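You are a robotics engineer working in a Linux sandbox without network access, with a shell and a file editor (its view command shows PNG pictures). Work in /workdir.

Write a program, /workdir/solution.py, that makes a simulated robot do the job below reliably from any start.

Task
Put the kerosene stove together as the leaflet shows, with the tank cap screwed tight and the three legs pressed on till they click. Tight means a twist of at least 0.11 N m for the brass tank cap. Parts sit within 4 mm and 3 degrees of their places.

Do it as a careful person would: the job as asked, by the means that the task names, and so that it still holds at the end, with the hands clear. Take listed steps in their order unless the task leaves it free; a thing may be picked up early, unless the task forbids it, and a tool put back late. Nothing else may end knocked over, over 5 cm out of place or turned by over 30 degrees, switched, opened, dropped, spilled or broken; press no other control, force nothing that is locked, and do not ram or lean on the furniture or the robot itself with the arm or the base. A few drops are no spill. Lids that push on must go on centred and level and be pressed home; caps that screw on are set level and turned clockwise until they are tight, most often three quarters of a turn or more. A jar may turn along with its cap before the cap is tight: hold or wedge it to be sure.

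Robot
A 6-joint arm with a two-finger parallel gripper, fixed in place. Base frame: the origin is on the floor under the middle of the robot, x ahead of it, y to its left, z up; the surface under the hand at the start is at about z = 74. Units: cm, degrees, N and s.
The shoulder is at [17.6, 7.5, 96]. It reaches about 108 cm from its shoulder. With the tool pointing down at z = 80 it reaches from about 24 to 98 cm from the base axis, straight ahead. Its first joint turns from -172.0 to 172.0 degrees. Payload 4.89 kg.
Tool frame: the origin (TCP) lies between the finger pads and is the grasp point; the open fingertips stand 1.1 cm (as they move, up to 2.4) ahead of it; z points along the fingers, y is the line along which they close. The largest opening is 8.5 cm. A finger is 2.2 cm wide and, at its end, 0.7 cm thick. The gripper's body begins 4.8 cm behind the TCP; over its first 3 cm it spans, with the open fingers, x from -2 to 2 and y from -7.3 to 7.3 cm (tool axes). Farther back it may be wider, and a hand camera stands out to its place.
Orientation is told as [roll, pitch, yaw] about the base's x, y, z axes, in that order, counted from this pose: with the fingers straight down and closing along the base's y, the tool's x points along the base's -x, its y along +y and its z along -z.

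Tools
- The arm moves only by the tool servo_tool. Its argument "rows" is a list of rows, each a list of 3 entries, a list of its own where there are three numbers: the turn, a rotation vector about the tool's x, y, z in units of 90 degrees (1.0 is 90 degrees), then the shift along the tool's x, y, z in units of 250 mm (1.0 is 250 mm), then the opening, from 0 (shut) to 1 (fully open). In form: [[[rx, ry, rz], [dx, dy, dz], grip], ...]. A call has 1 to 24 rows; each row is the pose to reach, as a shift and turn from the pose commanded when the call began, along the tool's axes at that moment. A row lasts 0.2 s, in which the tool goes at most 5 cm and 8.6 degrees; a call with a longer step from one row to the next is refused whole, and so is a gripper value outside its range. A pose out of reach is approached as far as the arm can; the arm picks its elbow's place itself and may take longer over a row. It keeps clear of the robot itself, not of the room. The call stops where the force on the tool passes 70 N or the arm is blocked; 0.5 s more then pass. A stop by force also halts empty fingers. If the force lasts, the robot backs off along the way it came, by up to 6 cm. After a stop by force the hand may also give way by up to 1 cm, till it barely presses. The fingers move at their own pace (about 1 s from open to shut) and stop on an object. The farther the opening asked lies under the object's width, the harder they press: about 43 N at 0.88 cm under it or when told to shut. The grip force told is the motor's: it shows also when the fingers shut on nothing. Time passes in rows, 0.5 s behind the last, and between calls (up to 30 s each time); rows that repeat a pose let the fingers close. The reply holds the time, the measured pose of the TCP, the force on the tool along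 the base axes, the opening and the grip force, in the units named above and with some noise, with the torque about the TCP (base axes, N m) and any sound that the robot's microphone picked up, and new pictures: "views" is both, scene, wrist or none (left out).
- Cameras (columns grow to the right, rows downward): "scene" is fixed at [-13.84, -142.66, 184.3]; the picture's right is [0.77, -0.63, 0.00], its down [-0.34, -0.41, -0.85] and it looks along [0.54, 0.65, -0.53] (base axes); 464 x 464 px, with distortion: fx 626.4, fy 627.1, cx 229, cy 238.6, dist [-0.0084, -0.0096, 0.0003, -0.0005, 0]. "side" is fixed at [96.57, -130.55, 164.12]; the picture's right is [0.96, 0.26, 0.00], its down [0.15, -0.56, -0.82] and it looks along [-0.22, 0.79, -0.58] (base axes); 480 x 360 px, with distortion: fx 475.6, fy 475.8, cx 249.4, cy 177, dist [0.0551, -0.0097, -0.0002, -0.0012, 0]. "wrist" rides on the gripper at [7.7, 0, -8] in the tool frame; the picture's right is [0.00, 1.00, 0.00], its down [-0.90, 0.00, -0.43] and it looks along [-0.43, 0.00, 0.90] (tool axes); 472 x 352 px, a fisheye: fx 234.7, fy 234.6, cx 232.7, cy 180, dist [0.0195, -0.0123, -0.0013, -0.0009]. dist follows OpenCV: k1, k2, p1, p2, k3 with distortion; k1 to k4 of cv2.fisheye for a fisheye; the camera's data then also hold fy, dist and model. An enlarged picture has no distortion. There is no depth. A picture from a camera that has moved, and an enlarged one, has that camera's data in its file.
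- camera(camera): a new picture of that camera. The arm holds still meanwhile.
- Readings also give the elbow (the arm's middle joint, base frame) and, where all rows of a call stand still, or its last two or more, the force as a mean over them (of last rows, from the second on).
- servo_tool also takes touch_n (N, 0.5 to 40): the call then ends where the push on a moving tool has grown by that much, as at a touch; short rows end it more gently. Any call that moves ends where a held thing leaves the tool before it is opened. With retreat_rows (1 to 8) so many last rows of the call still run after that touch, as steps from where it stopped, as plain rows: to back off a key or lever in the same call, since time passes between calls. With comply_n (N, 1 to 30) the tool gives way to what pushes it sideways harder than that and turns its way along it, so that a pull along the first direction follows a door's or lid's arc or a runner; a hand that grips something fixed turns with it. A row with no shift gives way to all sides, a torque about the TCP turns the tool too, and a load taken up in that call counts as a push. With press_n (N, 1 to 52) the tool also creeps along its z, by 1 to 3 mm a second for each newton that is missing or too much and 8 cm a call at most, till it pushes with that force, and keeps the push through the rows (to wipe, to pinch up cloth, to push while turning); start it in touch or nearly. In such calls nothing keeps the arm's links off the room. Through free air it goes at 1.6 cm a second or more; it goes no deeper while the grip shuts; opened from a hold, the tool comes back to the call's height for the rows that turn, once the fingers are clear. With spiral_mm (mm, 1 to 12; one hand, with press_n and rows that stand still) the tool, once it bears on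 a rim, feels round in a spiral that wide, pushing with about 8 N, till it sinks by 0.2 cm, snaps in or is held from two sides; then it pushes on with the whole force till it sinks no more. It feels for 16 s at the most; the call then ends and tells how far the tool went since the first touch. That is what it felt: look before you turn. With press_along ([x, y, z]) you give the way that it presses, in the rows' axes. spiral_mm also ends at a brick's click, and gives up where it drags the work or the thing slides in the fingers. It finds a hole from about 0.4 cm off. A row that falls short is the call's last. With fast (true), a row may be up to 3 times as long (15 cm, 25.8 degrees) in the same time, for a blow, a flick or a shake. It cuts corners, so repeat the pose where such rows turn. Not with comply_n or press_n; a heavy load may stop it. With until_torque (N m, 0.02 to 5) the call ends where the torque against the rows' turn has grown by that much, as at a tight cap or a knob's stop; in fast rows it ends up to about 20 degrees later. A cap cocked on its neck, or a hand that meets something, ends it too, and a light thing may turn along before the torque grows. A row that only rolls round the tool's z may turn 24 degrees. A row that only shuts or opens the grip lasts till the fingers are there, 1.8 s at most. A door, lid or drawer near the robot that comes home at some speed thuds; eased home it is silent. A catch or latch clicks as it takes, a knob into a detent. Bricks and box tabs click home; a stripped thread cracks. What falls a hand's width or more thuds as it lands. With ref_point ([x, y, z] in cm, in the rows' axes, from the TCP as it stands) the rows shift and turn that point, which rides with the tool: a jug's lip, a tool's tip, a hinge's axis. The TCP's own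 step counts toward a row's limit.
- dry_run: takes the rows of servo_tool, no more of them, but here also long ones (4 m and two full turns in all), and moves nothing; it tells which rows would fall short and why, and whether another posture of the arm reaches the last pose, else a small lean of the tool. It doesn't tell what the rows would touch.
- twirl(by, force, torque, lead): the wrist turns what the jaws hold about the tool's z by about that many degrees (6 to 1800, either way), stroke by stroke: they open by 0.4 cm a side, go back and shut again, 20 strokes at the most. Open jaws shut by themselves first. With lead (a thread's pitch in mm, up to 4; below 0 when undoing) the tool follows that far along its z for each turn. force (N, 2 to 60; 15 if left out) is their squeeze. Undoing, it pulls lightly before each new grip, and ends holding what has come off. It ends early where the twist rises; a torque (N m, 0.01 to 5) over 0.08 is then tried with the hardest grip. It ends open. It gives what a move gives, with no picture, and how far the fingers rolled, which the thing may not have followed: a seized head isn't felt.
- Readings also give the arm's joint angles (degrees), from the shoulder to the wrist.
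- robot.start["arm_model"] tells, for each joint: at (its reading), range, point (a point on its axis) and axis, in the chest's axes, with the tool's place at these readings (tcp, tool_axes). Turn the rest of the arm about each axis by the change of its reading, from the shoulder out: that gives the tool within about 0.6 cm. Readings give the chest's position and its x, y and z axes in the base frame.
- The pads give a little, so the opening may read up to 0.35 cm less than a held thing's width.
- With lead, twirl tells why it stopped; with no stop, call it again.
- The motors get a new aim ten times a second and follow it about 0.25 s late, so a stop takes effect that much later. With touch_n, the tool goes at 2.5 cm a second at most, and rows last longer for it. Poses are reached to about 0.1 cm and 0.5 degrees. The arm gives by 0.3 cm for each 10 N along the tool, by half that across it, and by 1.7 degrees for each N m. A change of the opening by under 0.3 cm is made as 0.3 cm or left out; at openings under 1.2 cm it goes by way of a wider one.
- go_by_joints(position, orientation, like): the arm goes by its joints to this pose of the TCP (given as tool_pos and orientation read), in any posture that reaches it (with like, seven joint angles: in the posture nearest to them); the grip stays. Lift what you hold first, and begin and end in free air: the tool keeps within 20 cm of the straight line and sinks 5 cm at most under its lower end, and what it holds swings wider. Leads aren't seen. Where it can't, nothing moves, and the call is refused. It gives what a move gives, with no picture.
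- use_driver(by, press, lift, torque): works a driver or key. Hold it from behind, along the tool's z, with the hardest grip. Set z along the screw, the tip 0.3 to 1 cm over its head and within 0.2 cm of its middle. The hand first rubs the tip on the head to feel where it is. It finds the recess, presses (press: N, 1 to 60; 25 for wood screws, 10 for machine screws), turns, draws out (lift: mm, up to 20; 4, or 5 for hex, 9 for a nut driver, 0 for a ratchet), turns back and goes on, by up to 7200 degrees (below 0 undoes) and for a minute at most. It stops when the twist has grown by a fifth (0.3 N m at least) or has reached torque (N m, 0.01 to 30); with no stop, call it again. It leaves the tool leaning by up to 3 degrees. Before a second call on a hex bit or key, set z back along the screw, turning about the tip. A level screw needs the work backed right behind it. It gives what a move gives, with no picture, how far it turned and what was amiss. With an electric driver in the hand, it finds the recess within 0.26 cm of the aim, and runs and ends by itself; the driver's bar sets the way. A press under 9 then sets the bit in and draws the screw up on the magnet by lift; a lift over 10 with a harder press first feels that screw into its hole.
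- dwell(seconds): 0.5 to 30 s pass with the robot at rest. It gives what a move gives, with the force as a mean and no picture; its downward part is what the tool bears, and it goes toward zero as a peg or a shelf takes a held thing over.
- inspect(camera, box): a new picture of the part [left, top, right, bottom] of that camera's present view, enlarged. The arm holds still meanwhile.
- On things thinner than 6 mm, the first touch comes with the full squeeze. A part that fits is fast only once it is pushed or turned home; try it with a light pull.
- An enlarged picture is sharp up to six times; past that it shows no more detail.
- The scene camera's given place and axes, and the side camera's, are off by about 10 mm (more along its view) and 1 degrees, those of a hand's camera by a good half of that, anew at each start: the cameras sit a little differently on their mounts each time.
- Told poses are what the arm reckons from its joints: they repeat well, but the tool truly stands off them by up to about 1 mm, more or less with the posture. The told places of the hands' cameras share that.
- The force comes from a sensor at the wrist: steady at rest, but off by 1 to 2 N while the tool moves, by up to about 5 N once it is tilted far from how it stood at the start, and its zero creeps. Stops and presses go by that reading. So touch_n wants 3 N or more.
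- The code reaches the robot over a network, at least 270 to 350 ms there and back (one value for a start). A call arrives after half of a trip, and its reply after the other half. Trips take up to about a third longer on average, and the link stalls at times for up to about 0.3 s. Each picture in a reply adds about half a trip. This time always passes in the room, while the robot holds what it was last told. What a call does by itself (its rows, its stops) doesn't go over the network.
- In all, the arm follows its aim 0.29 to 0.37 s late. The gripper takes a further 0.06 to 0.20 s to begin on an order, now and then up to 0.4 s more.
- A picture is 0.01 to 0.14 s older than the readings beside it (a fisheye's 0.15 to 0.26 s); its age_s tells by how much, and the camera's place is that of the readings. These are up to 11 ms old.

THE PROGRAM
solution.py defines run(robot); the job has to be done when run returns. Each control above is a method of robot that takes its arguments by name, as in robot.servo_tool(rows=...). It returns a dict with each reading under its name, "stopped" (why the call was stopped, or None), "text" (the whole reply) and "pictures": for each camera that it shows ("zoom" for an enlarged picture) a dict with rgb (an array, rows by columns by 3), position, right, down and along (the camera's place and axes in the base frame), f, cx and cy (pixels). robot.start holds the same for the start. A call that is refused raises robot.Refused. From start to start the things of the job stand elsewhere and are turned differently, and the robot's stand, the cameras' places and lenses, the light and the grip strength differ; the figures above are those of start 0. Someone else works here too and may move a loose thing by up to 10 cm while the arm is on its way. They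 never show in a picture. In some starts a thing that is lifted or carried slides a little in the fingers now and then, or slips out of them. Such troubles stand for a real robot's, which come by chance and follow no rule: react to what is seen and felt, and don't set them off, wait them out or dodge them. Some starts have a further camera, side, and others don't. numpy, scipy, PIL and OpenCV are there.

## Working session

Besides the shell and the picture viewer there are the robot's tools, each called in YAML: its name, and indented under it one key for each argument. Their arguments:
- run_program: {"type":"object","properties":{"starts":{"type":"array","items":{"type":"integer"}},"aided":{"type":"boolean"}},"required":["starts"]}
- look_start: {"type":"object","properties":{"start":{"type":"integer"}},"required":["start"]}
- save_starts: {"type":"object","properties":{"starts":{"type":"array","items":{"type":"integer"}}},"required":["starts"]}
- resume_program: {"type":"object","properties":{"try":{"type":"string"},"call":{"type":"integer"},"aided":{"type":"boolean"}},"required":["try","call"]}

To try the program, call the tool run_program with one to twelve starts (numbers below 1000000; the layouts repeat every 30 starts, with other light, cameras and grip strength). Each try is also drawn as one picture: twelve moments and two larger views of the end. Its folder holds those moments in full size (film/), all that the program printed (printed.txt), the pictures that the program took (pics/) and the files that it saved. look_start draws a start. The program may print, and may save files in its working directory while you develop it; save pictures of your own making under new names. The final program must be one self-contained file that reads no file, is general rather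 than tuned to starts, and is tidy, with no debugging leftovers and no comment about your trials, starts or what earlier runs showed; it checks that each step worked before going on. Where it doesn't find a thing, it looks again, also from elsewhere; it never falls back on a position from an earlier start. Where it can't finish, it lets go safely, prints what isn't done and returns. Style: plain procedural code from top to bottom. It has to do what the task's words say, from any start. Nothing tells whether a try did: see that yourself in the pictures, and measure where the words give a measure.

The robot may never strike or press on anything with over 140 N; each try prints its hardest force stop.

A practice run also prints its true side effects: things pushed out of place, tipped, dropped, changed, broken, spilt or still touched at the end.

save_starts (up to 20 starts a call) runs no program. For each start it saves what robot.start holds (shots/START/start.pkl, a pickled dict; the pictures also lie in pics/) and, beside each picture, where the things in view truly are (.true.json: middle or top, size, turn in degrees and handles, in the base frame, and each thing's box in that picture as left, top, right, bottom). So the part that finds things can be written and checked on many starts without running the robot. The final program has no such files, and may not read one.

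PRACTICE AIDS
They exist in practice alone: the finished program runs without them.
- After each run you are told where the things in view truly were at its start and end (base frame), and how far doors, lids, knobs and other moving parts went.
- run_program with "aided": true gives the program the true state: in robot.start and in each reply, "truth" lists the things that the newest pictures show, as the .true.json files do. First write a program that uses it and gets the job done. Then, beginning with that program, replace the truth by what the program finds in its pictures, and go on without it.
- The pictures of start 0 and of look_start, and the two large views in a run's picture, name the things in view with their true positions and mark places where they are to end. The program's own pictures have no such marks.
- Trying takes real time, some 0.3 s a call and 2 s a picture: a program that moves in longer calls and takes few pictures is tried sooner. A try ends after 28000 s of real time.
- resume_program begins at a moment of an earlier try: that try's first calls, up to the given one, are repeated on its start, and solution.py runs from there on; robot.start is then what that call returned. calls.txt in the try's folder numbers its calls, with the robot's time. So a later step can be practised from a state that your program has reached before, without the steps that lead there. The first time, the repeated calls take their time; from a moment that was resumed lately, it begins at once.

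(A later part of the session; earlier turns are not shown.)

```bash
cd /workdir/dev; wc -l core.py wrap.py; sed -n 1,420p core.py
```

```text
 1141 core.py
   46 wrap.py
 1187 total
"""Puts the kerosene stove together, guided by the wrist camera and by touch.

Each part has a model of tubes, boxes and painted circles. Parts are found by colour and outline, and their poses are
measured by fitting the model's edges to the picture: on the table, in the fingers and on the stove.
Lengths are in cm, angles in degrees. A part's origin is the middle of its foot.
"""
from types import SimpleNamespace as Record

import cv2
import numpy as np
from scipy import ndimage
from scipy.spatial.transform import Rotation

TABLE = 74.0
TABLE_MIDDLE, TABLE_REACH = np.array([70.0, -5.0, TABLE]), (45, 75)
UP = np.array([0.0, 0.0, 1.0])
FINGERS_DOWN = np.diag([-1.0, 1.0, -1.0])
SHOULDER = np.array([6.0, 0.0, 96.0])
FULL_OPENING = 8.5
LONGEST_STRETCH = 80.3
OFFSETS = np.arange(-20, 20.1, 0.5)
LEGS = ['leg 1', 'leg 2', 'leg 3']
ORDER = ['cap', 'narrow sleeve', 'spreader', 'wide sleeve', 'jacket', *LEGS, 'top ring', 'pan support']

state = Record()


class Retry(Exception):
    """The present step went wrong and has to begin again."""


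class Unfinished(Exception):
    """The job cannot go on."""


# ---------------------------------------------------------------- geometry

def rot(vector):
    return Rotation.from_rotvec(vector, degrees=True).as_matrix()


def rotvec(matrix):
    return Rotation.from_matrix(matrix).as_rotvec(degrees=True)


def spin(angle):
    return rot([0, 0, angle])


def heading(angle):
    return np.array([np.cos(np.radians(angle)), np.sin(np.radians(angle)), 0])


def wrap(angle, period=360):
    return (angle + period / 2) % period - period / 2


def length(vector):
    return float(np.linalg.norm(vector))


def bearing(point):
    return np.degrees(np.arctan2(point[1] - SHOULDER[1], point[0] - SHOULDER[0]))


def lean_of(direction, upright=UP):
    """The rotation vector that takes upright to direction."""
    axis = np.cross(upright, direction)
    return axis * np.degrees(np.arctan2(length(axis), upright @ direction)) / max(length(axis), 1e-9)


def yaw_of(axes):
    return np.degrees(np.arctan2(axes[1, 0] - axes[0, 1], axes[0, 0] + axes[1, 1]))


def tilt_of(thing):
    return length(lean_of(thing.axes[:, 2]))


def around(radius, angles):
    return [tuple(radius * heading(angle)[:2]) for angle in angles]


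def circle(radius, z, x=0, y=0):
    """Points on a level circle, and their outward directions."""
    count = int(min(10 + 22 * radius, 120))
    angles = (np.arange(count) + 0.5) * 2 * np.pi / count
    outward = np.c_[np.cos(angles), np.sin(angles), np.zeros(count)]
    return [x, y, z] + radius * outward, outward


# ---------------------------------------------------------------- models of the parts

def model(tubes=(), marks=(), boxes=(), bulk=(), **facts):
    """tubes and bulk: (inner, outer, low, high[, x, y]); marks: (radius, z[, x, y]); boxes: (middle, half sizes).

    Edge points carry their tangent and the normals of the two faces that meet there.
    """
    tubes, bulk = (np.array([(*tube, 0, 0)[:6] for tube in some]).reshape(-1, 6) for some in (tubes, [*tubes, *bulk]))
    edges = []
    for inner, outer, low, high, x, y in tubes:
        for radius, side in [(outer, 1), (inner, -1)] if inner else [(outer, 1)]:
            points, outward = circle(radius, low, x, y)
            tangents = np.cross(UP, outward)
            edges.append((points, tangents, side * outward, -UP))
            edges.append((points + (high - low) * UP, tangents, -UP if inner else outward, UP))
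    for mark in marks:
        points, outward = circle(*mark)
        edges.append((points, np.cross(UP, outward), UP, -UP))
    for middle, half in boxes:
        for axis in range(3):
            along, a, b = np.roll(np.diag(half), axis, 0)
            steps = np.linspace(-0.95, 0.95, int(5 * along.sum()) + 1)[:, None]
            for p, q in ((a, b), (a, -b), (-a, b), (-a, -b)):
                edges.append((middle + p + q + steps * along, along / along.sum(), p, q))
    return Record(tubes=tubes, bulk=bulk, edges=np.hstack([np.broadcast_arrays(*edge) for edge in edges]),
                  height=bulk[:, 3].max(), radius=(bulk[:, 1] + np.hypot(*bulk[:, 4:].T)).max(), **facts)


STUDS = around(10.8, (0, 120, 240))
NECK = around(10.4, [190])[0]
PEGS = [(x, 0, 1.4) for x in (-5.8, 0, 5.8)]

# period: the turn after which a part looks the same (0 if round). skin: circles (radius, z) that show its colour.
# rims: circles that show as edges from afar.
MODELS = {
    'tank': model(
        tubes=[(0, 12.48, 0, 4.5), (0, 6.83, 9.45, 10.2), (0, 1.0, 5, 7.3, *NECK)],
        marks=[(3.89, 10.15), (2.96, 10.2), (0.75, 7.65, *NECK)] + [(0.28, 6.55, *p) for p in STUDS]
        + [(0.28, 10.4, *p) for p in around(4.2, range(18, 360, 36))],
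        bulk=[(0, 2, 5, 8, *around(12, [145])[0])],
        period=360, colour='green', skin=[(10, 5), (11.7, 4)], rims=[(6.83, 10.2), (3.89, 10.2), (2.96, 10.2)]),
    'cap': model(
        tubes=[(0, 1.44, 0.05, 1.48)],
        period=0, colour='brass', skin=[(0.4, 1.4), (1, 0.8)], rims=[(1.44, 1.4), (1.44, 0)]),
    'narrow sleeve': model(
        tubes=[(3.27, 3.58, 0, 6.6)],
        period=0, colour='brown', skin=[(3.4, 6.6), (3.4, 3)], rims=[(3.58, 6.6), (3.27, 6.6)]),
    'spreader': model(
        tubes=[(0, 3.67, 0.63, 0.8), (0, 0.68, 0.8, 2.05)],
        marks=[(0.26, 0.8, *p) for p in around(2.13, range(0, 360, 45))],
        period=45, colour='speck', skin=[(2.13, 0.8)], rims=[(3.67, 0.7)]),
    'wide sleeve': model(
        tubes=[(4.77, 5.08, 0, 8.2)],
        period=0, colour='grey', skin=[(4.9, 6), (4.9, 2)], rims=[(4.77, 8.2), (5, 0)]),
    'jacket': model(
        tubes=[(5.97, 6.28, 0, 9.8)],
        period=0, colour='blue', skin=[(6.1, 9), (6.1, 3)], rims=[(6.28, 9.8), (6.1, 0)]),
    'board': model(
        boxes=[([0, 0, 0.68], [8.48, 2.98, 0.68])], bulk=[(0, 3.6, 0, 1.4, x, 0) for x in (-6, -2, 2, 6)],
        period=180, colour='wood', skin=[(1.2, 1.3), (2.5, 1.3), (5, 1.3), (8, 1.3)], rims=[]),
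    'leg': model(
        tubes=[(0, 0.725, 0, 13.1), (0, 0.94, 13.1, 13.2), (0, 0.39, 13.2, 14.2)],
        period=0, colour=None, skin=[], rims=[]),
    'top ring': model(
        tubes=[(7.03, 12.2, 0, 0.3), (6.78, 7.03, 0, 1.7)], marks=[(0.565, 0.15, *p) for p in STUDS],
        period=120, colour='green', skin=[(8, 0.3), (11.5, 0.3)], rims=[(12.2, 0.3), (6.78, 0)]),
    'pan support': model(
        tubes=[(7.26, 7.95, 0, 0.53)], boxes=[([0, 0, 2.5], [9.3, 0.16, 0.66]), ([0, 0, 2.5], [0.16, 9.3, 0.66])],
        bulk=[(0, 9.3, 0, 3.2)],
        period=90, colour='black', skin=[(7.6, 0.4)], rims=[(7.95, 0.5), (7.26, 0)]),
}

# Lowest and highest (brightness, red / green, blue / green) with the table top taken as white,
# and the share of a part's skin that usually shows the colour.
COLOURS = {
    'green': ((0.1, 0, 0.3), (1.2, 0.7, 0.95), 0.85),
    'blue': ((0.05, 0, 1.3), (1.2, 1.1, 9), 0.85),
    'brass': ((0.25, 0.9, 0), (2, 1.8, 0.52), 0.85),
    'wood': ((0.25, 1.28, 0.48), (1, 1.8, 0.8), 0.4),
    'brown': ((0.05, 1.1, 0.5), (0.8, 1.9, 0.95), 0.85),
    'grey': ((0.1, 0.88, 0.88), (0.8, 1.08, 1.17), 0.75),
    'speck': ((0, 0.8, 0.8), (0.8, 1.15, 1.25), 0.25),
    'black': ((0, 0.8, 0.65), (0.45, 1.25, 1.2), 0.8),
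    'table': ((0.4, 0.9, 0.85), (3, 1.1, 1.15), 1),
}


def handling(wall, tip, width, approach, release, seat, lead):
    """wall: radius of the wall that is pinched (0: gripped across the middle); tip: fingertips' height over the foot;
    width, approach, release: openings; seat: the foot's height over the table when fitted; lead: the height over the
    seat from which the part is lined up.
    """
    return Record(wall=wall, tip=tip, width=width, approach=approach, release=release, seat=seat, lead=lead)


HANDLING = {
    'cap': handling(0, 0.32, 2.88, 5.0, 5.0, 6.85, 3.5),
    'narrow sleeve': handling(0, 3.0, 7.16, 8.5, 8.5, 9.4, 2.5),
    'spreader': handling(0, 1.03, 1.35, 4.0, 3.5, 15.4, 2.5),
    'wide sleeve': handling(4.94, 6.85, 0.35, 2.4, 1.6, 9.4, 2.5),
    'jacket': handling(6.14, 8.35, 0.35, 2.4, 1.6, 9.4, 2.5),
    'leg': handling(0, 8.7, 1.6, 4.0, 4.0, 5.1, 4.5),
    'top ring': handling(6.85, 0.55, 0.3, 1.8, 1.4, 18.2, 2.5),
    'pan support': handling(0, 0.6, 2.69, 4.5, 4.0, 18.5, 2.5),
}


def new_thing(name, pos, axes=np.eye(3)):
    kind = name.rstrip(' 123')
    return Record(name=name, kind=kind, model=MODELS[kind], handling=HANDLING.get(kind),
                  pos=np.array(pos, float), axes=axes, fitted=name == 'tank')


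def others(name):
    return [thing for thing in state.things.values() if thing.name != name]


def stove():
    return [thing for thing in state.things.values() if thing.fitted]


def corners_of(thing):
    """Points that span the room a thing takes."""
    rings = [circle(outer, z, x, y)[0][::3] for _, outer, low, high, x, y in thing.model.bulk for z in (low, high)]
    return thing.pos + np.vstack(rings) @ thing.axes.T


def shift_things(things, shift, turn=np.eye(3), pivot=np.zeros(3)):
    for thing in things:
        thing.pos, thing.axes = pivot + turn @ (thing.pos - pivot) + shift, turn @ thing.axes


# ---------------------------------------------------------------- pictures

def make_view(picture):
    left, _, right = np.linalg.svd(np.array([picture['right'], picture['down'], picture['along']]).T)
    return Record(image=cv2.GaussianBlur(picture['rgb'].astype(np.float32), (0, 0), 0.7),
                  place=np.array(picture['position'], float), axes=left @ right,
                  focal=np.array([picture['f'], picture.get('fy', picture['f'])]),
                  middle=np.array([picture['cx'], picture['cy']]),
                  fisheye=picture['dist'] if picture.get('model') == 'fisheye' else None,
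                  hand_pos=state.pos, hand_axes=state.axes, opening=state.reply['opening'], tints={})


def eye_of(view):
    """The camera's place, corrected by how it was found to sit on its mount."""
    return view.place + view.axes @ state.mount[:3]


def project(view, points):
    local = (points - eye_of(view)) @ (view.axes @ rot(state.mount[3:]))
    if view.fisheye is None:
        scale = 1 / np.maximum(local[..., 2], 0.5)
    else:
        off_axis = np.hypot(local[..., 0], local[..., 1]) + 1e-9
        angle = np.minimum(np.arctan2(off_axis, local[..., 2]), 1.3)
        scale = angle * np.polyval([*view.fisheye[::-1], 1], angle ** 2) / off_axis
    return local[..., :2] * scale[..., None] * view.focal + view.middle


def sample(image, pixels):
    """The image's values at a list or a grid of pixels; zero outside it."""
    values = cv2.remap(image, pixels.astype(np.float32).reshape(len(pixels), -1, 2), None, cv2.INTER_LINEAR)
    return values.reshape(pixels.shape[:-1] + image.shape[2:])


def fingertip(opening):
    """How far the fingertips stand ahead of the TCP."""
    return 2.43 - 1.29 * (opening / FULL_OPENING) ** 2


def cover(mask, view, points):
    pixels = np.clip(project(view, points), -3000, 3000).round().astype(np.int32)
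    cv2.fillConvexPoly(mask, cv2.convexHull(pixels), 0)


def clear_mask(view):
    """One where the picture shows the room, zero on the gripper and outside the lens."""
    mask = np.ones(view.image.shape[:2], np.uint8)
    if view.fisheye is not None:
        mask = cv2.circle(0 * mask, [int(c) for c in view.middle], int(1.03 * view.focal[0]), 1, -1)
    gap, tip = view.opening / 2, fingertip(view.opening)
    finger = 1.1, [(gap + 0.1, tip - 0.2), (gap + 0.7, tip - 0.2), (gap + 0.1, tip - 5), (gap + 2, tip - 5)]
    linkage = 1.5, [(gap + 0.5, tip - 4.8), (gap + 2.8, tip - 4.6), (7.3, -6), (7.3, -9), (gap / 3 + 0.6, -7)]
    palm = 3.6, [(0, -6.3), (5, -6.3), (0, -10), (5, -10)]
    for side in (1, -1):
        for depth, profile in (finger, linkage, palm):
            points = np.array([(x, side * y, z) for y, z in profile for x in (-depth, depth)])
            cover(mask, view, view.hand_pos + points @ view.hand_axes.T)
    return cv2.erode(mask, np.ones((5, 5), np.uint8), borderValue=0)


def hidden(points, eye, thing, margin):
    """Which points lie behind the thing's tubes, grown by margin. A thing's own points take a margin below zero."""
    start, end = (points - thing.pos) @ thing.axes, (eye - thing.pos) @ thing.axes
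    ray = (end - start)[:, None]
    inner, outer, low, high = thing.model.tubes[:, :4].T
    flat = start[:, None, :2] - thing.model.tubes[:, 4:]
    levels = (np.array([low - margin, high + margin])[:, None] - start[:, 2:]) / (ray[..., 2] + 1e-9)
    first, last = np.clip(np.sort(levels, 0), 0, 1)
    nearest = np.clip(-(flat * ray[..., :2]).sum(2) / ((ray[..., :2] ** 2).sum(2) + 1e-9), first, last)
    radii = np.linalg.norm(flat + np.array([nearest, first, last])[..., None] * ray[..., :2], axis=3)
    crossed = (last > first) & (radii[0] < outer + margin) & (radii.max(0) > inner - margin)
    sunk_in = (first == 0) & (radii[1] < outer + margin) & (radii[1] > inner - margin)
    return (crossed & ~(sunk_in & (margin < 0))).any(1)


def in_sight(points, view, mask, name):
    """Which points are covered neither by the gripper nor by things other than the named one."""
    seen = sample(mask, project(view, points)) > 0
    for other in others(name):
        seen &= ~hidden(points, eye_of(view), other, 0.1)
    return seen


def tint(view, colour):
    """One where the picture has this colour. A speck is a small dark spot on a bright ground."""
    if colour not in view.tints:
        pixels = view.image[::4, ::4].reshape(-1, 3)
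        pale = pixels[(pixels.min(1) > 0.65 * pixels.max(1)) & (pixels.max(1) > 70)]
        rgb = view.image / (np.median(pale, 0) if len(pale) > 50 else 170) + 0.02
        brightness = rgb.mean(2)
        if colour == 'speck':
            ground = cv2.morphologyEx(brightness, cv2.MORPH_CLOSE, np.ones((11, 11)))
            brightness = np.where(ground > 0.55, brightness / ground, 1)
        traits = np.dstack([brightness, rgb[..., 0] / rgb[..., 1], rgb[..., 2] / rgb[..., 1]])
        low, high, _ = COLOURS[colour]
        view.tints[colour] = ((traits >= low) & (traits <= high)).all(2).astype(np.float32)
    return view.tints[colour]


# ---------------------------------------------------------------- fitting models to pictures

def outline(thing, view, mask):
    """The visible edge points of a thing, and their tangents."""
    eye = (eye_of(view) - thing.pos) @ thing.axes
    points, tangents, face, other_face = thing.model.edges
    on_contour = (face * (eye - points)).sum(1) * (other_face * (eye - points)).sum(1) < 0
    points, tangents = [points[on_contour]], [tangents[on_contour]]
    for _, outer, low, high, x, y in thing.model.tubes:
        dx, dy = eye[:2] - (x, y)
        if np.hypot(dx, dy) > 1.05 * outer and high - low > 0.9:
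            heights = np.arange(low + 0.2, high - 0.1, 0.3)[:, None]
            for side in (1, -1):
                angle = np.arctan2(dy, dx) + side * np.arccos(outer / np.hypot(dx, dy))
                points.append([x + outer * np.cos(angle), y + outer * np.sin(angle), 0] + heights * UP)
                tangents.append(np.ones_like(heights) * UP)
    points, tangents = thing.pos + np.vstack(points) @ thing.axes.T, np.vstack(tangents) @ thing.axes.T
    seen = in_sight(points, view, mask, thing.name) & ~hidden(points, eye_of(view), thing, -0.03)
    return points[seen], tangents[seen]


def evidence(things, view):
    """Looks across the things' outlines for edges in the picture.

    For each outline point: its place, the pixels it moves across the outline per cm of shift, and for each of OFFSETS
    the strength and the exact offset of the edge that lies there.
    """
    mask = clear_mask(view)
    points, tangents = (np.vstack(part) for part in zip(*(outline(thing, view, mask) for thing in things)))
    if not len(points):
        return points, points, np.zeros((0, len(OFFSETS))), np.zeros((0, len(OFFSETS)))
    pixels = project(view, points)
    along = project(view, points + 0.01 * tangents) - pixels
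    along /= np.linalg.norm(along, axis=1, keepdims=True) + 1e-12
    across = along[:, ::-1] * [1, -1]
    pull = np.stack([100 * ((project(view, points + 0.01 * unit) - pixels) * across).sum(1) for unit in np.eye(3)], 1)
    line = pixels[:, None] + OFFSETS[:, None] * across[:, None]
    a, b, c, d = (sample(view.image, line + 0.72 * (i * across + j * along)[:, None]) for i in (1, -1) for j in (1, -1))
    step, drift = np.linalg.norm(a + b - c - d, axis=2) / 2, np.linalg.norm(a - b + c - d, axis=2) / 2
    contrast = step / ((a + b + c + d).mean(2) / 4 + 40)
    before, after = np.roll(step, 1, 1), np.roll(step, -1, 1)
    peak = (step > before) & (step >= after) & (sample(mask, line) > 0) & (np.abs(OFFSETS) < OFFSETS[-1])
    strength = peak * contrast ** 2 / (contrast ** 2 + 0.12 ** 2) * (step ** 2 / (step ** 2 + drift ** 2 + 1e-6)) ** 3
    where = OFFSETS + peak * 0.25 * (before - after) / np.minimum(before + after - 2 * step, -1e-6)
    return points, pull, strength, where


def blurred(table, width):
    bell = np.exp(-0.5 * (OFFSETS[np.abs(OFFSETS) < 3 * width] / width) ** 2)
    return ndimage.correlate1d(table, bell, axis=1, mode='constant')


def support(things, views):
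    """The share of the things' visible outline that lies on edges in the pictures."""
    strength = np.vstack([evidence(things, view)[2] for view in views])
    return float(np.minimum(strength @ np.exp(-0.5 * OFFSETS ** 2), 1).sum() / (len(strength) + 5))


def fit(things, views, spread, pivot=None, frame=np.eye(3), mount_spread=(0,) * 6):
    """Moves the things as one body till their outlines lie on the pictures' edges, and returns their support.

    spread tells how far off they may be: three shifts and three turns about pivot, in the axes of frame.
    mount_spread tells the same for the camera on its mount. Many guesses are refined at once and the best is kept.
    """
    spread = np.r_[spread, mount_spread].astype(float)
    poses, mount = [(thing.pos, thing.axes) for thing in things], state.mount
    pivot = things[0].pos if pivot is None else pivot
    best = np.zeros(12)
    for count, scatter, widths in ((100, 1, (3, 3, 2, 2, 1.4, 1.4, 1, 1)), (20, 0.2, (2, 1.4, 1.4, 1, 1, 0.8, 0.8)),
                                   (1, 0, (0.8,) * 4)):
        rows = []
        for view in views:
            points, pull, strength, where = evidence(things, view)
            slopes = np.c_[pull @ frame, np.radians(np.cross(points - pivot, pull)) @ frame,
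                           -pull @ view.axes, -np.radians(np.cross(points - eye_of(view), pull)) @ view.axes]
            rows.append((slopes * spread, strength, where))
        slopes, strength, where = (np.vstack(part) for part in zip(*rows))
        if len(slopes) < 12:
            return 0.0
        guesses = best + scatter * np.random.default_rng(0).normal(size=(count, 12)) * (spread > 0)
        guesses[0] = best
        each = np.arange(len(slopes))
        products = (slopes[:, :, None] * slopes[:, None]).reshape(-1, 144)
        for width in widths:
            moved = (guesses - best) @ slopes.T
            cells = np.clip(np.round(2 * (moved - OFFSETS[0])).astype(int), 0, len(OFFSETS) - 1)
            near = blurred(strength, width)[each, cells] * (np.abs(moved) < OFFSETS[-1])
            wanted = blurred(strength * where, width)[each, cells] / (near + 1e-9) + slopes @ best
            weights = near / (near + 0.3) / width ** 2
            merits = np.minimum(near, 1).sum(1) - (guesses ** 2).sum(1)
            normal = (weights @ products).reshape(-1, 12, 12) + np.eye(12)
            guesses = np.linalg.solve(normal, ((weights * wanted) @ slopes)[..., None])[..., 0]
        best = guesses[np.argmax(merits)]
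        change = best * spread
        for thing, (thing.pos, thing.axes) in zip(things, poses):
            shift_things([thing], frame @ change[:3], rot(frame @ change[3:6]), pivot)
        state.mount = mount + change[6:]
    return support(things, views)
```

```bash
cd /workdir/dev; sed -n 420,800p core.py
```

```text
    return support(things, views)


def scan_yaw(things, views, period):
    """Turns the things about the first one's upright to the angle that suits the pictures best."""
    count = int(max(9, period / 2.5))
    merits = []
    for _ in range(count):
        merits.append(support(things, views))
        shift_things(things, 0, spin(period / count), things[0].pos)
    shift_things(things, 0, spin(period / count * np.argmax(merits) - period), things[0].pos)


def colour_share(points, views, colour, name):
    """How much of the colour the visible points show, as a share of what is usual."""
    hits = np.concatenate([
        sample(tint(view, colour), project(view, points))[in_sight(points, view, clear_mask(view), name)]
        for view in views])
    return (hits.sum() + 0.5) / (len(hits) * COLOURS[colour][2] + 1)


def has_its_colour(thing, views):
    if not thing.model.skin:
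        return True
    points = thing.pos + np.vstack([circle(*ring)[0] for ring in thing.model.skin]) @ thing.axes.T
    return colour_share(points, views, thing.model.colour, thing.name) > 0.55


# ---------------------------------------------------------------- searching pictures

def likely_places(name, form, views, middle, reach):
    """Up to four places, within reach of middle and at its height, where the pictures show this colour and rims."""
    cell = 0.35
    halo = [(3.1, 0.8)] if form.colour == 'speck' else [(max(form.skin + form.rims)[0] + 2, form.skin[0][1])]
    half = int((halo[0][0] + 1) / cell) + 2
    xs, ys = (cell * np.arange(-int(r / cell) - half, int(r / cell) + half + 1) for r in reach)
    grid = np.dstack(np.broadcast_arrays(xs[:, None], ys, 0)) + middle
    dx, dy = cell * np.mgrid[-half:half + 1, -half:half + 1]
    twice = 2 * np.arctan2(dy, dx)
    sums, totals = np.zeros((2, 3, *grid.shape[:2]))
    for view in views:
        mask = clear_mask(view)
        for other in others(name):
            if other.model.tubes.size and other.pos[2] + other.model.height > middle[2]:
                cover(mask, view, corners_of(other))
        nearness = 1 / (1 + (np.linalg.norm(grid - eye_of(view), axis=2).astype(np.float32) / 48) ** 6)
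        planes = {z: project(view, grid + z * UP) for z in {z for _, z in form.skin + form.rims}}
        for index, rings in enumerate((form.skin, halo, form.rims)):
            for radius, z in rings:
                weights = sample(mask, planes[z]) * nearness
                ring = np.exp(-0.5 * ((np.hypot(dx, dy) - radius) / 0.25) ** 2)
                ring /= ring.sum()
                totals[index] += cv2.filter2D(weights, -1, ring)
                if rings is form.rims:
                    gx, gy = np.gradient(np.log(sample(view.image, planes[z]) + 40), axis=(0, 1))
                    weights /= (gx * gx + gy * gy).sum(2) + 0.01
                    sums[index] += cv2.filter2D(weights * (gx * gx - gy * gy).sum(2), -1, ring * np.cos(twice))
                    sums[index] += cv2.filter2D(weights * (2 * gx * gy).sum(2), -1, ring * np.sin(twice))
                else:
                    sums[index] += cv2.filter2D(weights * sample(tint(view, form.colour), planes[z]), -1, ring)
    inside, outside, edged = (sums / (totals + [[[0.3]], [[0.05]], [[0.3]]]))[:, half:-half, half:-half]
    merit = np.maximum(inside - 0.7 * outside, 0) * (np.maximum(edged, 0) if form.rims else 1)
    peaks = np.argwhere((merit == ndimage.maximum_filter(merit, 11)) & (merit > 0.01))
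    return [grid[tuple(peak + half)] for peak in sorted(peaks, key=lambda peak: -merit[tuple(peak)])[:4]]


def best_views(point, views, count):
    probes = point + np.array([(0, 0, 0), (5, 0, 0), (-5, 0, 0), (0, 5, 0), (0, -5, 0), (0, 0, 6)])
    merits = [sample(clear_mask(view), project(view, probes)).mean() ** 2 / length(point - eye_of(view))
              for view in views]
    return [views[index] for index in np.argsort(merits)[::-1][:count]]


def on_free_table(thing, views):
    """Whether bare table top lies round the thing."""
    if any(other.name == 'tank' and length((other.pos - thing.pos)[:2]) < 12 for other in others(thing.name)):
        return False
    surround = circle(thing.model.radius + 3, TABLE, *thing.pos[:2])[0]
    return colour_share(surround, views, 'table', thing.name) > 0.35


def search(name, views, middle=TABLE_MIDDLE, reach=TABLE_REACH, height_spread=0.0):
    """The best match for a thing that stands on the table, or None."""
    found = []
    for place in likely_places(name, MODELS[name], views, np.r_[middle[:2], TABLE], reach):
        thing, near = new_thing(name, place), best_views(place, views, 2)
        if not (has_its_colour(thing, near) and on_free_table(thing, near)):
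            continue
        if thing.model.period:
            if thing.model.tubes.size:
                fit([thing], near, [0.3, 0.3, height_spread, 0, 0, 0])
            scan_yaw([thing], near[:1], thing.model.period)
        thing.support = fit([thing], near, [0.4, 0.4, height_spread, 0, 0, 3])
        if thing.support > 0.33 and has_its_colour(thing, near):
            found.append(thing)
        if thing.support > 0.55:
            break
    return max(found, key=lambda thing: thing.support, default=None)


# ---------------------------------------------------------------- moving the arm

def tool_axes(yaw, lean=(0, 0, 0)):
    return rot(lean) @ spin(yaw) @ FINGERS_DOWN


def yaw_and_lean(pos, axes):
    """The tool's yaw, counted through the middle of the wrist's range at pos, followed by its lean."""
    lean, middle = lean_of(-axes[:, 2]), bearing(pos) - 12
    return np.r_[middle + wrap(yaw_of(rot(-lean) @ axes @ FINGERS_DOWN) - middle), lean]


def stretch(pos, axes):
    """The distance that the upper arm and the forearm have to span for this pose."""
    wrist = pos - 24.2 * axes[:, 2] - SHOULDER
    sideways = heading(np.degrees(np.arctan2(wrist[1], wrist[0]) - np.arcsin(13.4 / max(length(wrist[:2]), 14))) + 90)
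    link = np.cross(sideways, axes[:, 2])
    return length(wrist - 13.4 * sideways + 10 * link / length(link))


def note(reply):
    """Takes in the readings of a reply. A held thing follows the hand."""
    state.reply = reply
    state.pos = np.array(reply['tool_pos'], float)
    state.axes = Rotation.from_euler('xyz', reply['orientation'], degrees=True).as_matrix() @ FINGERS_DOWN
    state.clicked |= any(sound in str(reply.get('heard')) for sound in ('snap', 'click'))
    if state.held:
        offset, turn = state.in_hand
        state.held.pos, state.held.axes = state.pos + state.axes @ offset, state.axes @ turn
    return reply


def aim_at_present_pose():
    state.aim, state.aim_axes = state.pos, state.axes


def check_hold():
    thing = state.held
    if thing and ('left the tool' in str(state.reply['stopped']) or state.reply['opening'] < 0.4 * thing.handling.width):
        state.held = None
        raise Retry(f'the {thing.name} left the fingers')


def move(pos=None, axes=None, opening=None, step=4.5, turn=7.5, wait=0, **options):
    """Moves the tool in a straight line; returns why it stopped on the way, or None."""
    start = state.aim
    pos = start if pos is None else np.array(pos, float)
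    first, last = yaw_and_lean(start, state.aim_axes), yaw_and_lean(pos, state.aim_axes if axes is None else axes)
    state.opening = state.opening if opening is None else opening
    swing = abs(last[0] - first[0]) + length((last - first)[1:])
    count = int(np.ceil(max(1, length(pos - start) / step, swing / turn)))
    path = []
    for share in [*np.arange(1, count + 1) / count, *[1] * wait]:
        angles = first + share * (last - first)
        path.append((start + share * (pos - start), tool_axes(angles[0], angles[1:])))
    per_call = int(min(22, 170 // turn))
    for index in range(0, len(path), per_call):
        poses, frame = path[index:index + per_call], state.aim_axes.T
        rows = [[list(rotvec(frame @ a) / 90), list(frame @ (p - state.aim) / 25), state.opening / FULL_OPENING]
                for p, a in poses]
        stopped = note(state.robot.servo_tool(rows=rows, **options))['stopped']
        state.aim, state.aim_axes = poses[-1]
        if stopped or 'press_n' in options:
            state.aim = state.aim + (state.pos - state.aim) @ state.axes[:, 2] * state.axes[:, 2]
        astray = length(state.pos - state.aim) > 0.3 or length(rotvec(state.axes.T @ state.aim_axes)) > 1.5
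        if astray or 'spiral_mm' in options:
            aim_at_present_pose()
        check_hold()
        if stopped:
            return stopped
    if length(pos - start) > 8:
        state.aim = state.aim + 0.3 * (state.pos - state.aim)
        state.aim_axes = state.aim_axes @ rot(0.3 * rotvec(state.aim_axes.T @ state.axes))
    return None


def set_opening(opening):
    move(opening=opening, wait=1)


def safe_height():
    """A height of the TCP at which the fingers, and what they hold, pass over everything."""
    name = state.held.name if state.held else None
    top = max([TABLE + 16] + [corners_of(thing)[:, 2].max() for thing in others(name)])
    hang = state.pos[2] - corners_of(state.held)[:, 2].min() if state.held else 0
    return top + 2.5 + max(hang, 2.5)


def travel(pos, axes, opening=None):
    """Goes to a pose, but no lower than the safe height, over the top of everything."""
    height, step = safe_height(), 2.5 if state.held else 4.5
    stopped = None
    if state.aim[2] < height - 0.3:
        back = -state.aim_axes[:, 2]
        way = back if back[2] > 0.5 and stretch(np.r_[state.aim[:2], height], state.aim_axes) > LONGEST_STRETCH else UP
        stopped = move(state.aim + way * (height - state.aim[2]) / way[2], step=step)
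    if stopped or move(np.r_[pos[:2], max(pos[2], height)], axes, opening, step=step):
        move(state.aim + 4 * UP, step=1.5)
        raise Retry('the arm was stopped on its way')


def look():
    return make_view(note(state.robot.camera(camera='wrist'))['pictures']['wrist'])


def look_closer(view, point, radius):
    middle, size = project(view, point), view.image.shape[1::-1]
    half = radius * view.focal[0] / length(point - eye_of(view))
    box = [int(edge) for edge in np.r_[np.maximum(middle - half, 0), np.minimum(middle + half, size)]]
    return make_view(note(state.robot.inspect(camera='wrist', box=box))['pictures']['zoom'])


def look_at(point, turn=0, distance=32, pitch=0):
    """A picture of a point from above, with the hand turned by so much from its natural yaw."""
    yaw = bearing(point) + turn
    for outward in range(0, 65, 5):
        axes = tool_axes(yaw, pitch * heading(yaw + 90) - outward * heading(bearing(point) + 90))
        sight = axes @ [-0.26, 0, 0.966]
        pos = point - axes @ [7.7, 0, -8] - distance * sight
        pos = pos + sight * max(safe_height() - pos[2], 0) / min(sight[2], -0.5)
        if stretch(pos, axes) < LONGEST_STRETCH - 1:
            break
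    travel(pos, axes, None if state.held else FULL_OPENING)
    return look()


# ---------------------------------------------------------------- finding the things

def survey(turn=0):
    views = []
    for x, y in ((48, -36), (72, -38), (76, 0), (72, 36), (48, 34), (48, 0)):
        travel(np.array([x, y, TABLE + 38]), tool_axes(bearing((x, y)) / 2 + turn), FULL_OPENING)
        views.append(look())
    return views


def find_tank_and_calibrate(far_views):
    """Finds the tank, and from pictures of it how the camera really sits on the wrist. Tells whether that worked."""
    state.mount = np.zeros(6)
    matches = [(tank, view) for view in far_views if (tank := search('tank', [view], height_spread=1.0))]
    if not matches:
        return False
    tank, first = max(matches, key=lambda match: match[0].support)
    state.mount[:3] = (TABLE - tank.pos[2]) * UP @ first.axes
    tank.pos[2] = TABLE
    views, spread, mount_spread = [first], [0.6, 0.6, 0, 0, 0, 2], [0.5, 0.5, 0.6, 0.6, 0.6, 0.6]
    for turn, distance, pitch in ((0, 34, 0), (70, 25, 10), (0, 22, -8), (-70, 25, 10), (-130, 30, 20)):
        views.append(look_at(tank.pos + 9 * UP, turn, distance, pitch))
        fit([tank], views, spread, mount_spread=mount_spread)
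    scan_yaw([tank], views[2:4], 360)
    views = views[1:] + best_views(tank.pos, far_views, 4)
    fit([tank], views, spread, mount_spread=mount_spread)
    if fit([tank], views, spread, mount_spread=mount_spread) < 0.4:
        return False
    state.things['tank'] = tank
    return True


def remember(thing):
    """Takes a thing into the scene. The legs that are still on their pegs go with the board."""
    state.things[thing.name] = thing
    if thing.name == 'board':
        for name in state.pegged:
            state.things[name] = new_thing(name, thing.pos + thing.axes @ state.pegged[name])


def find_everything():
    names = ['top ring', 'jacket', 'board', 'pan support', 'narrow sleeve', 'wide sleeve', 'cap', 'spreader']
    for turn in (0, 70, -70):
        views = survey(turn)
        if 'tank' in state.things or find_tank_and_calibrate(views):
            for name in names:
                if name not in state.things and (thing := search(name, views)):
                    remember(thing)
        missing = [name for name in ['tank', *names] if name not in state.things]
        if not missing:
            state.homes = [state.things[name].pos for name in names]
            return
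    raise Unfinished('not found: ' + ', '.join(missing))


def confirm(thing, view, spread):
    """Measures a thing where it is thought to be. If it is not there, its pose stays and False is returned."""
    pose = thing.pos, thing.axes
    if fit([thing], [view], spread) > 0.3 and has_its_colour(thing, [view]):
        return True
    thing.pos, thing.axes = pose
    return False


def locate(name):
    """Finds a loose part afresh: where it was, then round about and from other sides, then all over the table."""
    if name in state.pegged:
        old, board = state.things['board'], locate('board')
        if (old.axes.T @ board.axes)[0, 0] < 0:
            board.axes = board.axes @ spin(180)
            remember(board)
        return state.things[name]
    thing = state.things[name]
    for turn in (0, 70, -70):
        view = look_at(np.r_[thing.pos[:2], TABLE + 2], turn)
        if thing.pos[2] > TABLE + 3 and confirm(thing, view, [0.5, 0.5, 0.5, 4, 4, 2]):
            return thing
        found = thing.model.skin and search(name, [view], thing.pos, (14, 14))
        if found:
            remember(found)
            return found
    for turn in (0, 70):
        found = thing.model.skin and search(name, survey(turn))
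        if found:
            remember(found)
            return found
    raise Unfinished(f'the {name} is not to be found')


def follow_stove(view, spread=(0.15, 0.15, 0, 0, 0, 0.6)):
    """Measures the stove again in this picture. If it is not there any more, looks for it and returns False."""
    parts = stove()
    if fit(parts, [view], spread) > 0.25:
        return True
    top = max((part for part in parts if part.model.radius > 3), key=lambda part: part.pos[2] + part.model.height)
    for turn in (0, 70, -70):
        view = look_at(top.pos, turn, 36)
        known, state.things = state.things, {}
        places = likely_places(top.name, top.model, [view], top.pos, (15, 15))
        state.things = known
        for place in places[:1]:
            shift_things(parts, place - top.pos)
            fit(parts, [view], [0.4, 0.4, 0, 0, 0, 0])
            scan_yaw(parts, [view], 360)
            if fit(parts, [view], [0.3, 0.3, 0, 0, 0, 2]) > 0.35:
                return False
    raise Unfinished('the stove is not to be found')


# ---------------------------------------------------------------- picking up

def clearance(pos, axes, opening, name):
    """The least distance from the hand, on its last way in, to the things other than the named one."""
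    gap = opening / 2
    finger = ((gap + 0.2, 1.6, 0.9), (gap + 0.4, 0, 1.1), (gap + 1.5, -3, 1.8), (gap / 2 + 3.8, -6, 2))
    balls = np.array([(0, side * y, z, radius) for y, z, radius in finger for side in (1, -1)]
                     + [(0, 0, -8, 4), (0, 0, -13, 4.5), (0, 0, -18, 4.5), (8.7, 0, -9.5, 2.6), (-5.5, 0, -12, 3)])
    centres = np.vstack([pos + (balls[:, :3] - back * UP) @ axes.T for back in (0, 3, 6)])
    radii = np.tile(balls[:, 3], 3)
    least = (centres[:, 2] - TABLE - radii)[radii > 1.5].min()
    for other in others(name):
        local, bulk = ((centres - other.pos) @ other.axes)[:, None], other.model.bulk
        beside = np.maximum(np.linalg.norm(local[..., :2] - bulk[:, 4:], axis=2) - bulk[:, 1], 0)
        above = np.maximum(np.maximum(local[..., 2] - bulk[:, 3], bulk[:, 2] - local[..., 2]), 0)
        least = min(least, (np.hypot(beside, above).min(1) - radii).min())
    return least


def pose_cost(pos, axes, opening, name):
    """Low for poses that are well within reach, upright and clear of other things."""
    angles = yaw_and_lean(pos, axes)
    twist, lean = abs(angles[0] - bearing(pos) + 12), length(angles[1:])
    if twist > 150 or lean > 62:
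        return 1e4
    overreach = max(0, stretch(pos, axes) - LONGEST_STRETCH, stretch(pos + 4 * UP, axes) - LONGEST_STRETCH)
    room = clearance(pos, axes, opening, name)
    return 0.3 * twist + 3 * lean + 100 * overreach - 40 * min(room, 3) - 300 * min(room, 0)


def grasps(thing):
    """Ways to take a thing: (TCP and tool axes in its frame, opening on the way in, extra cost)."""
    grip = thing.handling
    opening = grip.release if thing.pos[2] > TABLE + 3 else grip.approach
    ahead = fingertip(grip.width)
    angles = {'pan support': range(45, 360, 90), 'top ring': range(5, 360, 10)}.get(thing.kind, range(0, 360, 15))
    for angle in angles:
        for side in (1, -1) if grip.wall else (1,):
            yaw = angle + 90 * side * bool(grip.wall)
            shows_two_holes = wrap(angle, 120) == 5 * side
            extra = 25 * (thing.kind == 'top ring' and not shows_two_holes)
            for lean in (0, 10, -10, 20, -20, 30, -30, 45, -45):
                axes = tool_axes(yaw, lean * heading(yaw + 90))
                pinch = grip.wall * heading(angle) + (grip.tip + 0.6 + 0.7 * abs(np.sin(np.radians(lean)))) * UP
                yield pinch - (ahead - 0.6) * axes[:, 2], axes, opening, extra + 80 * bool(lean)
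    if thing.kind in ('wide sleeve', 'jacket'):
```

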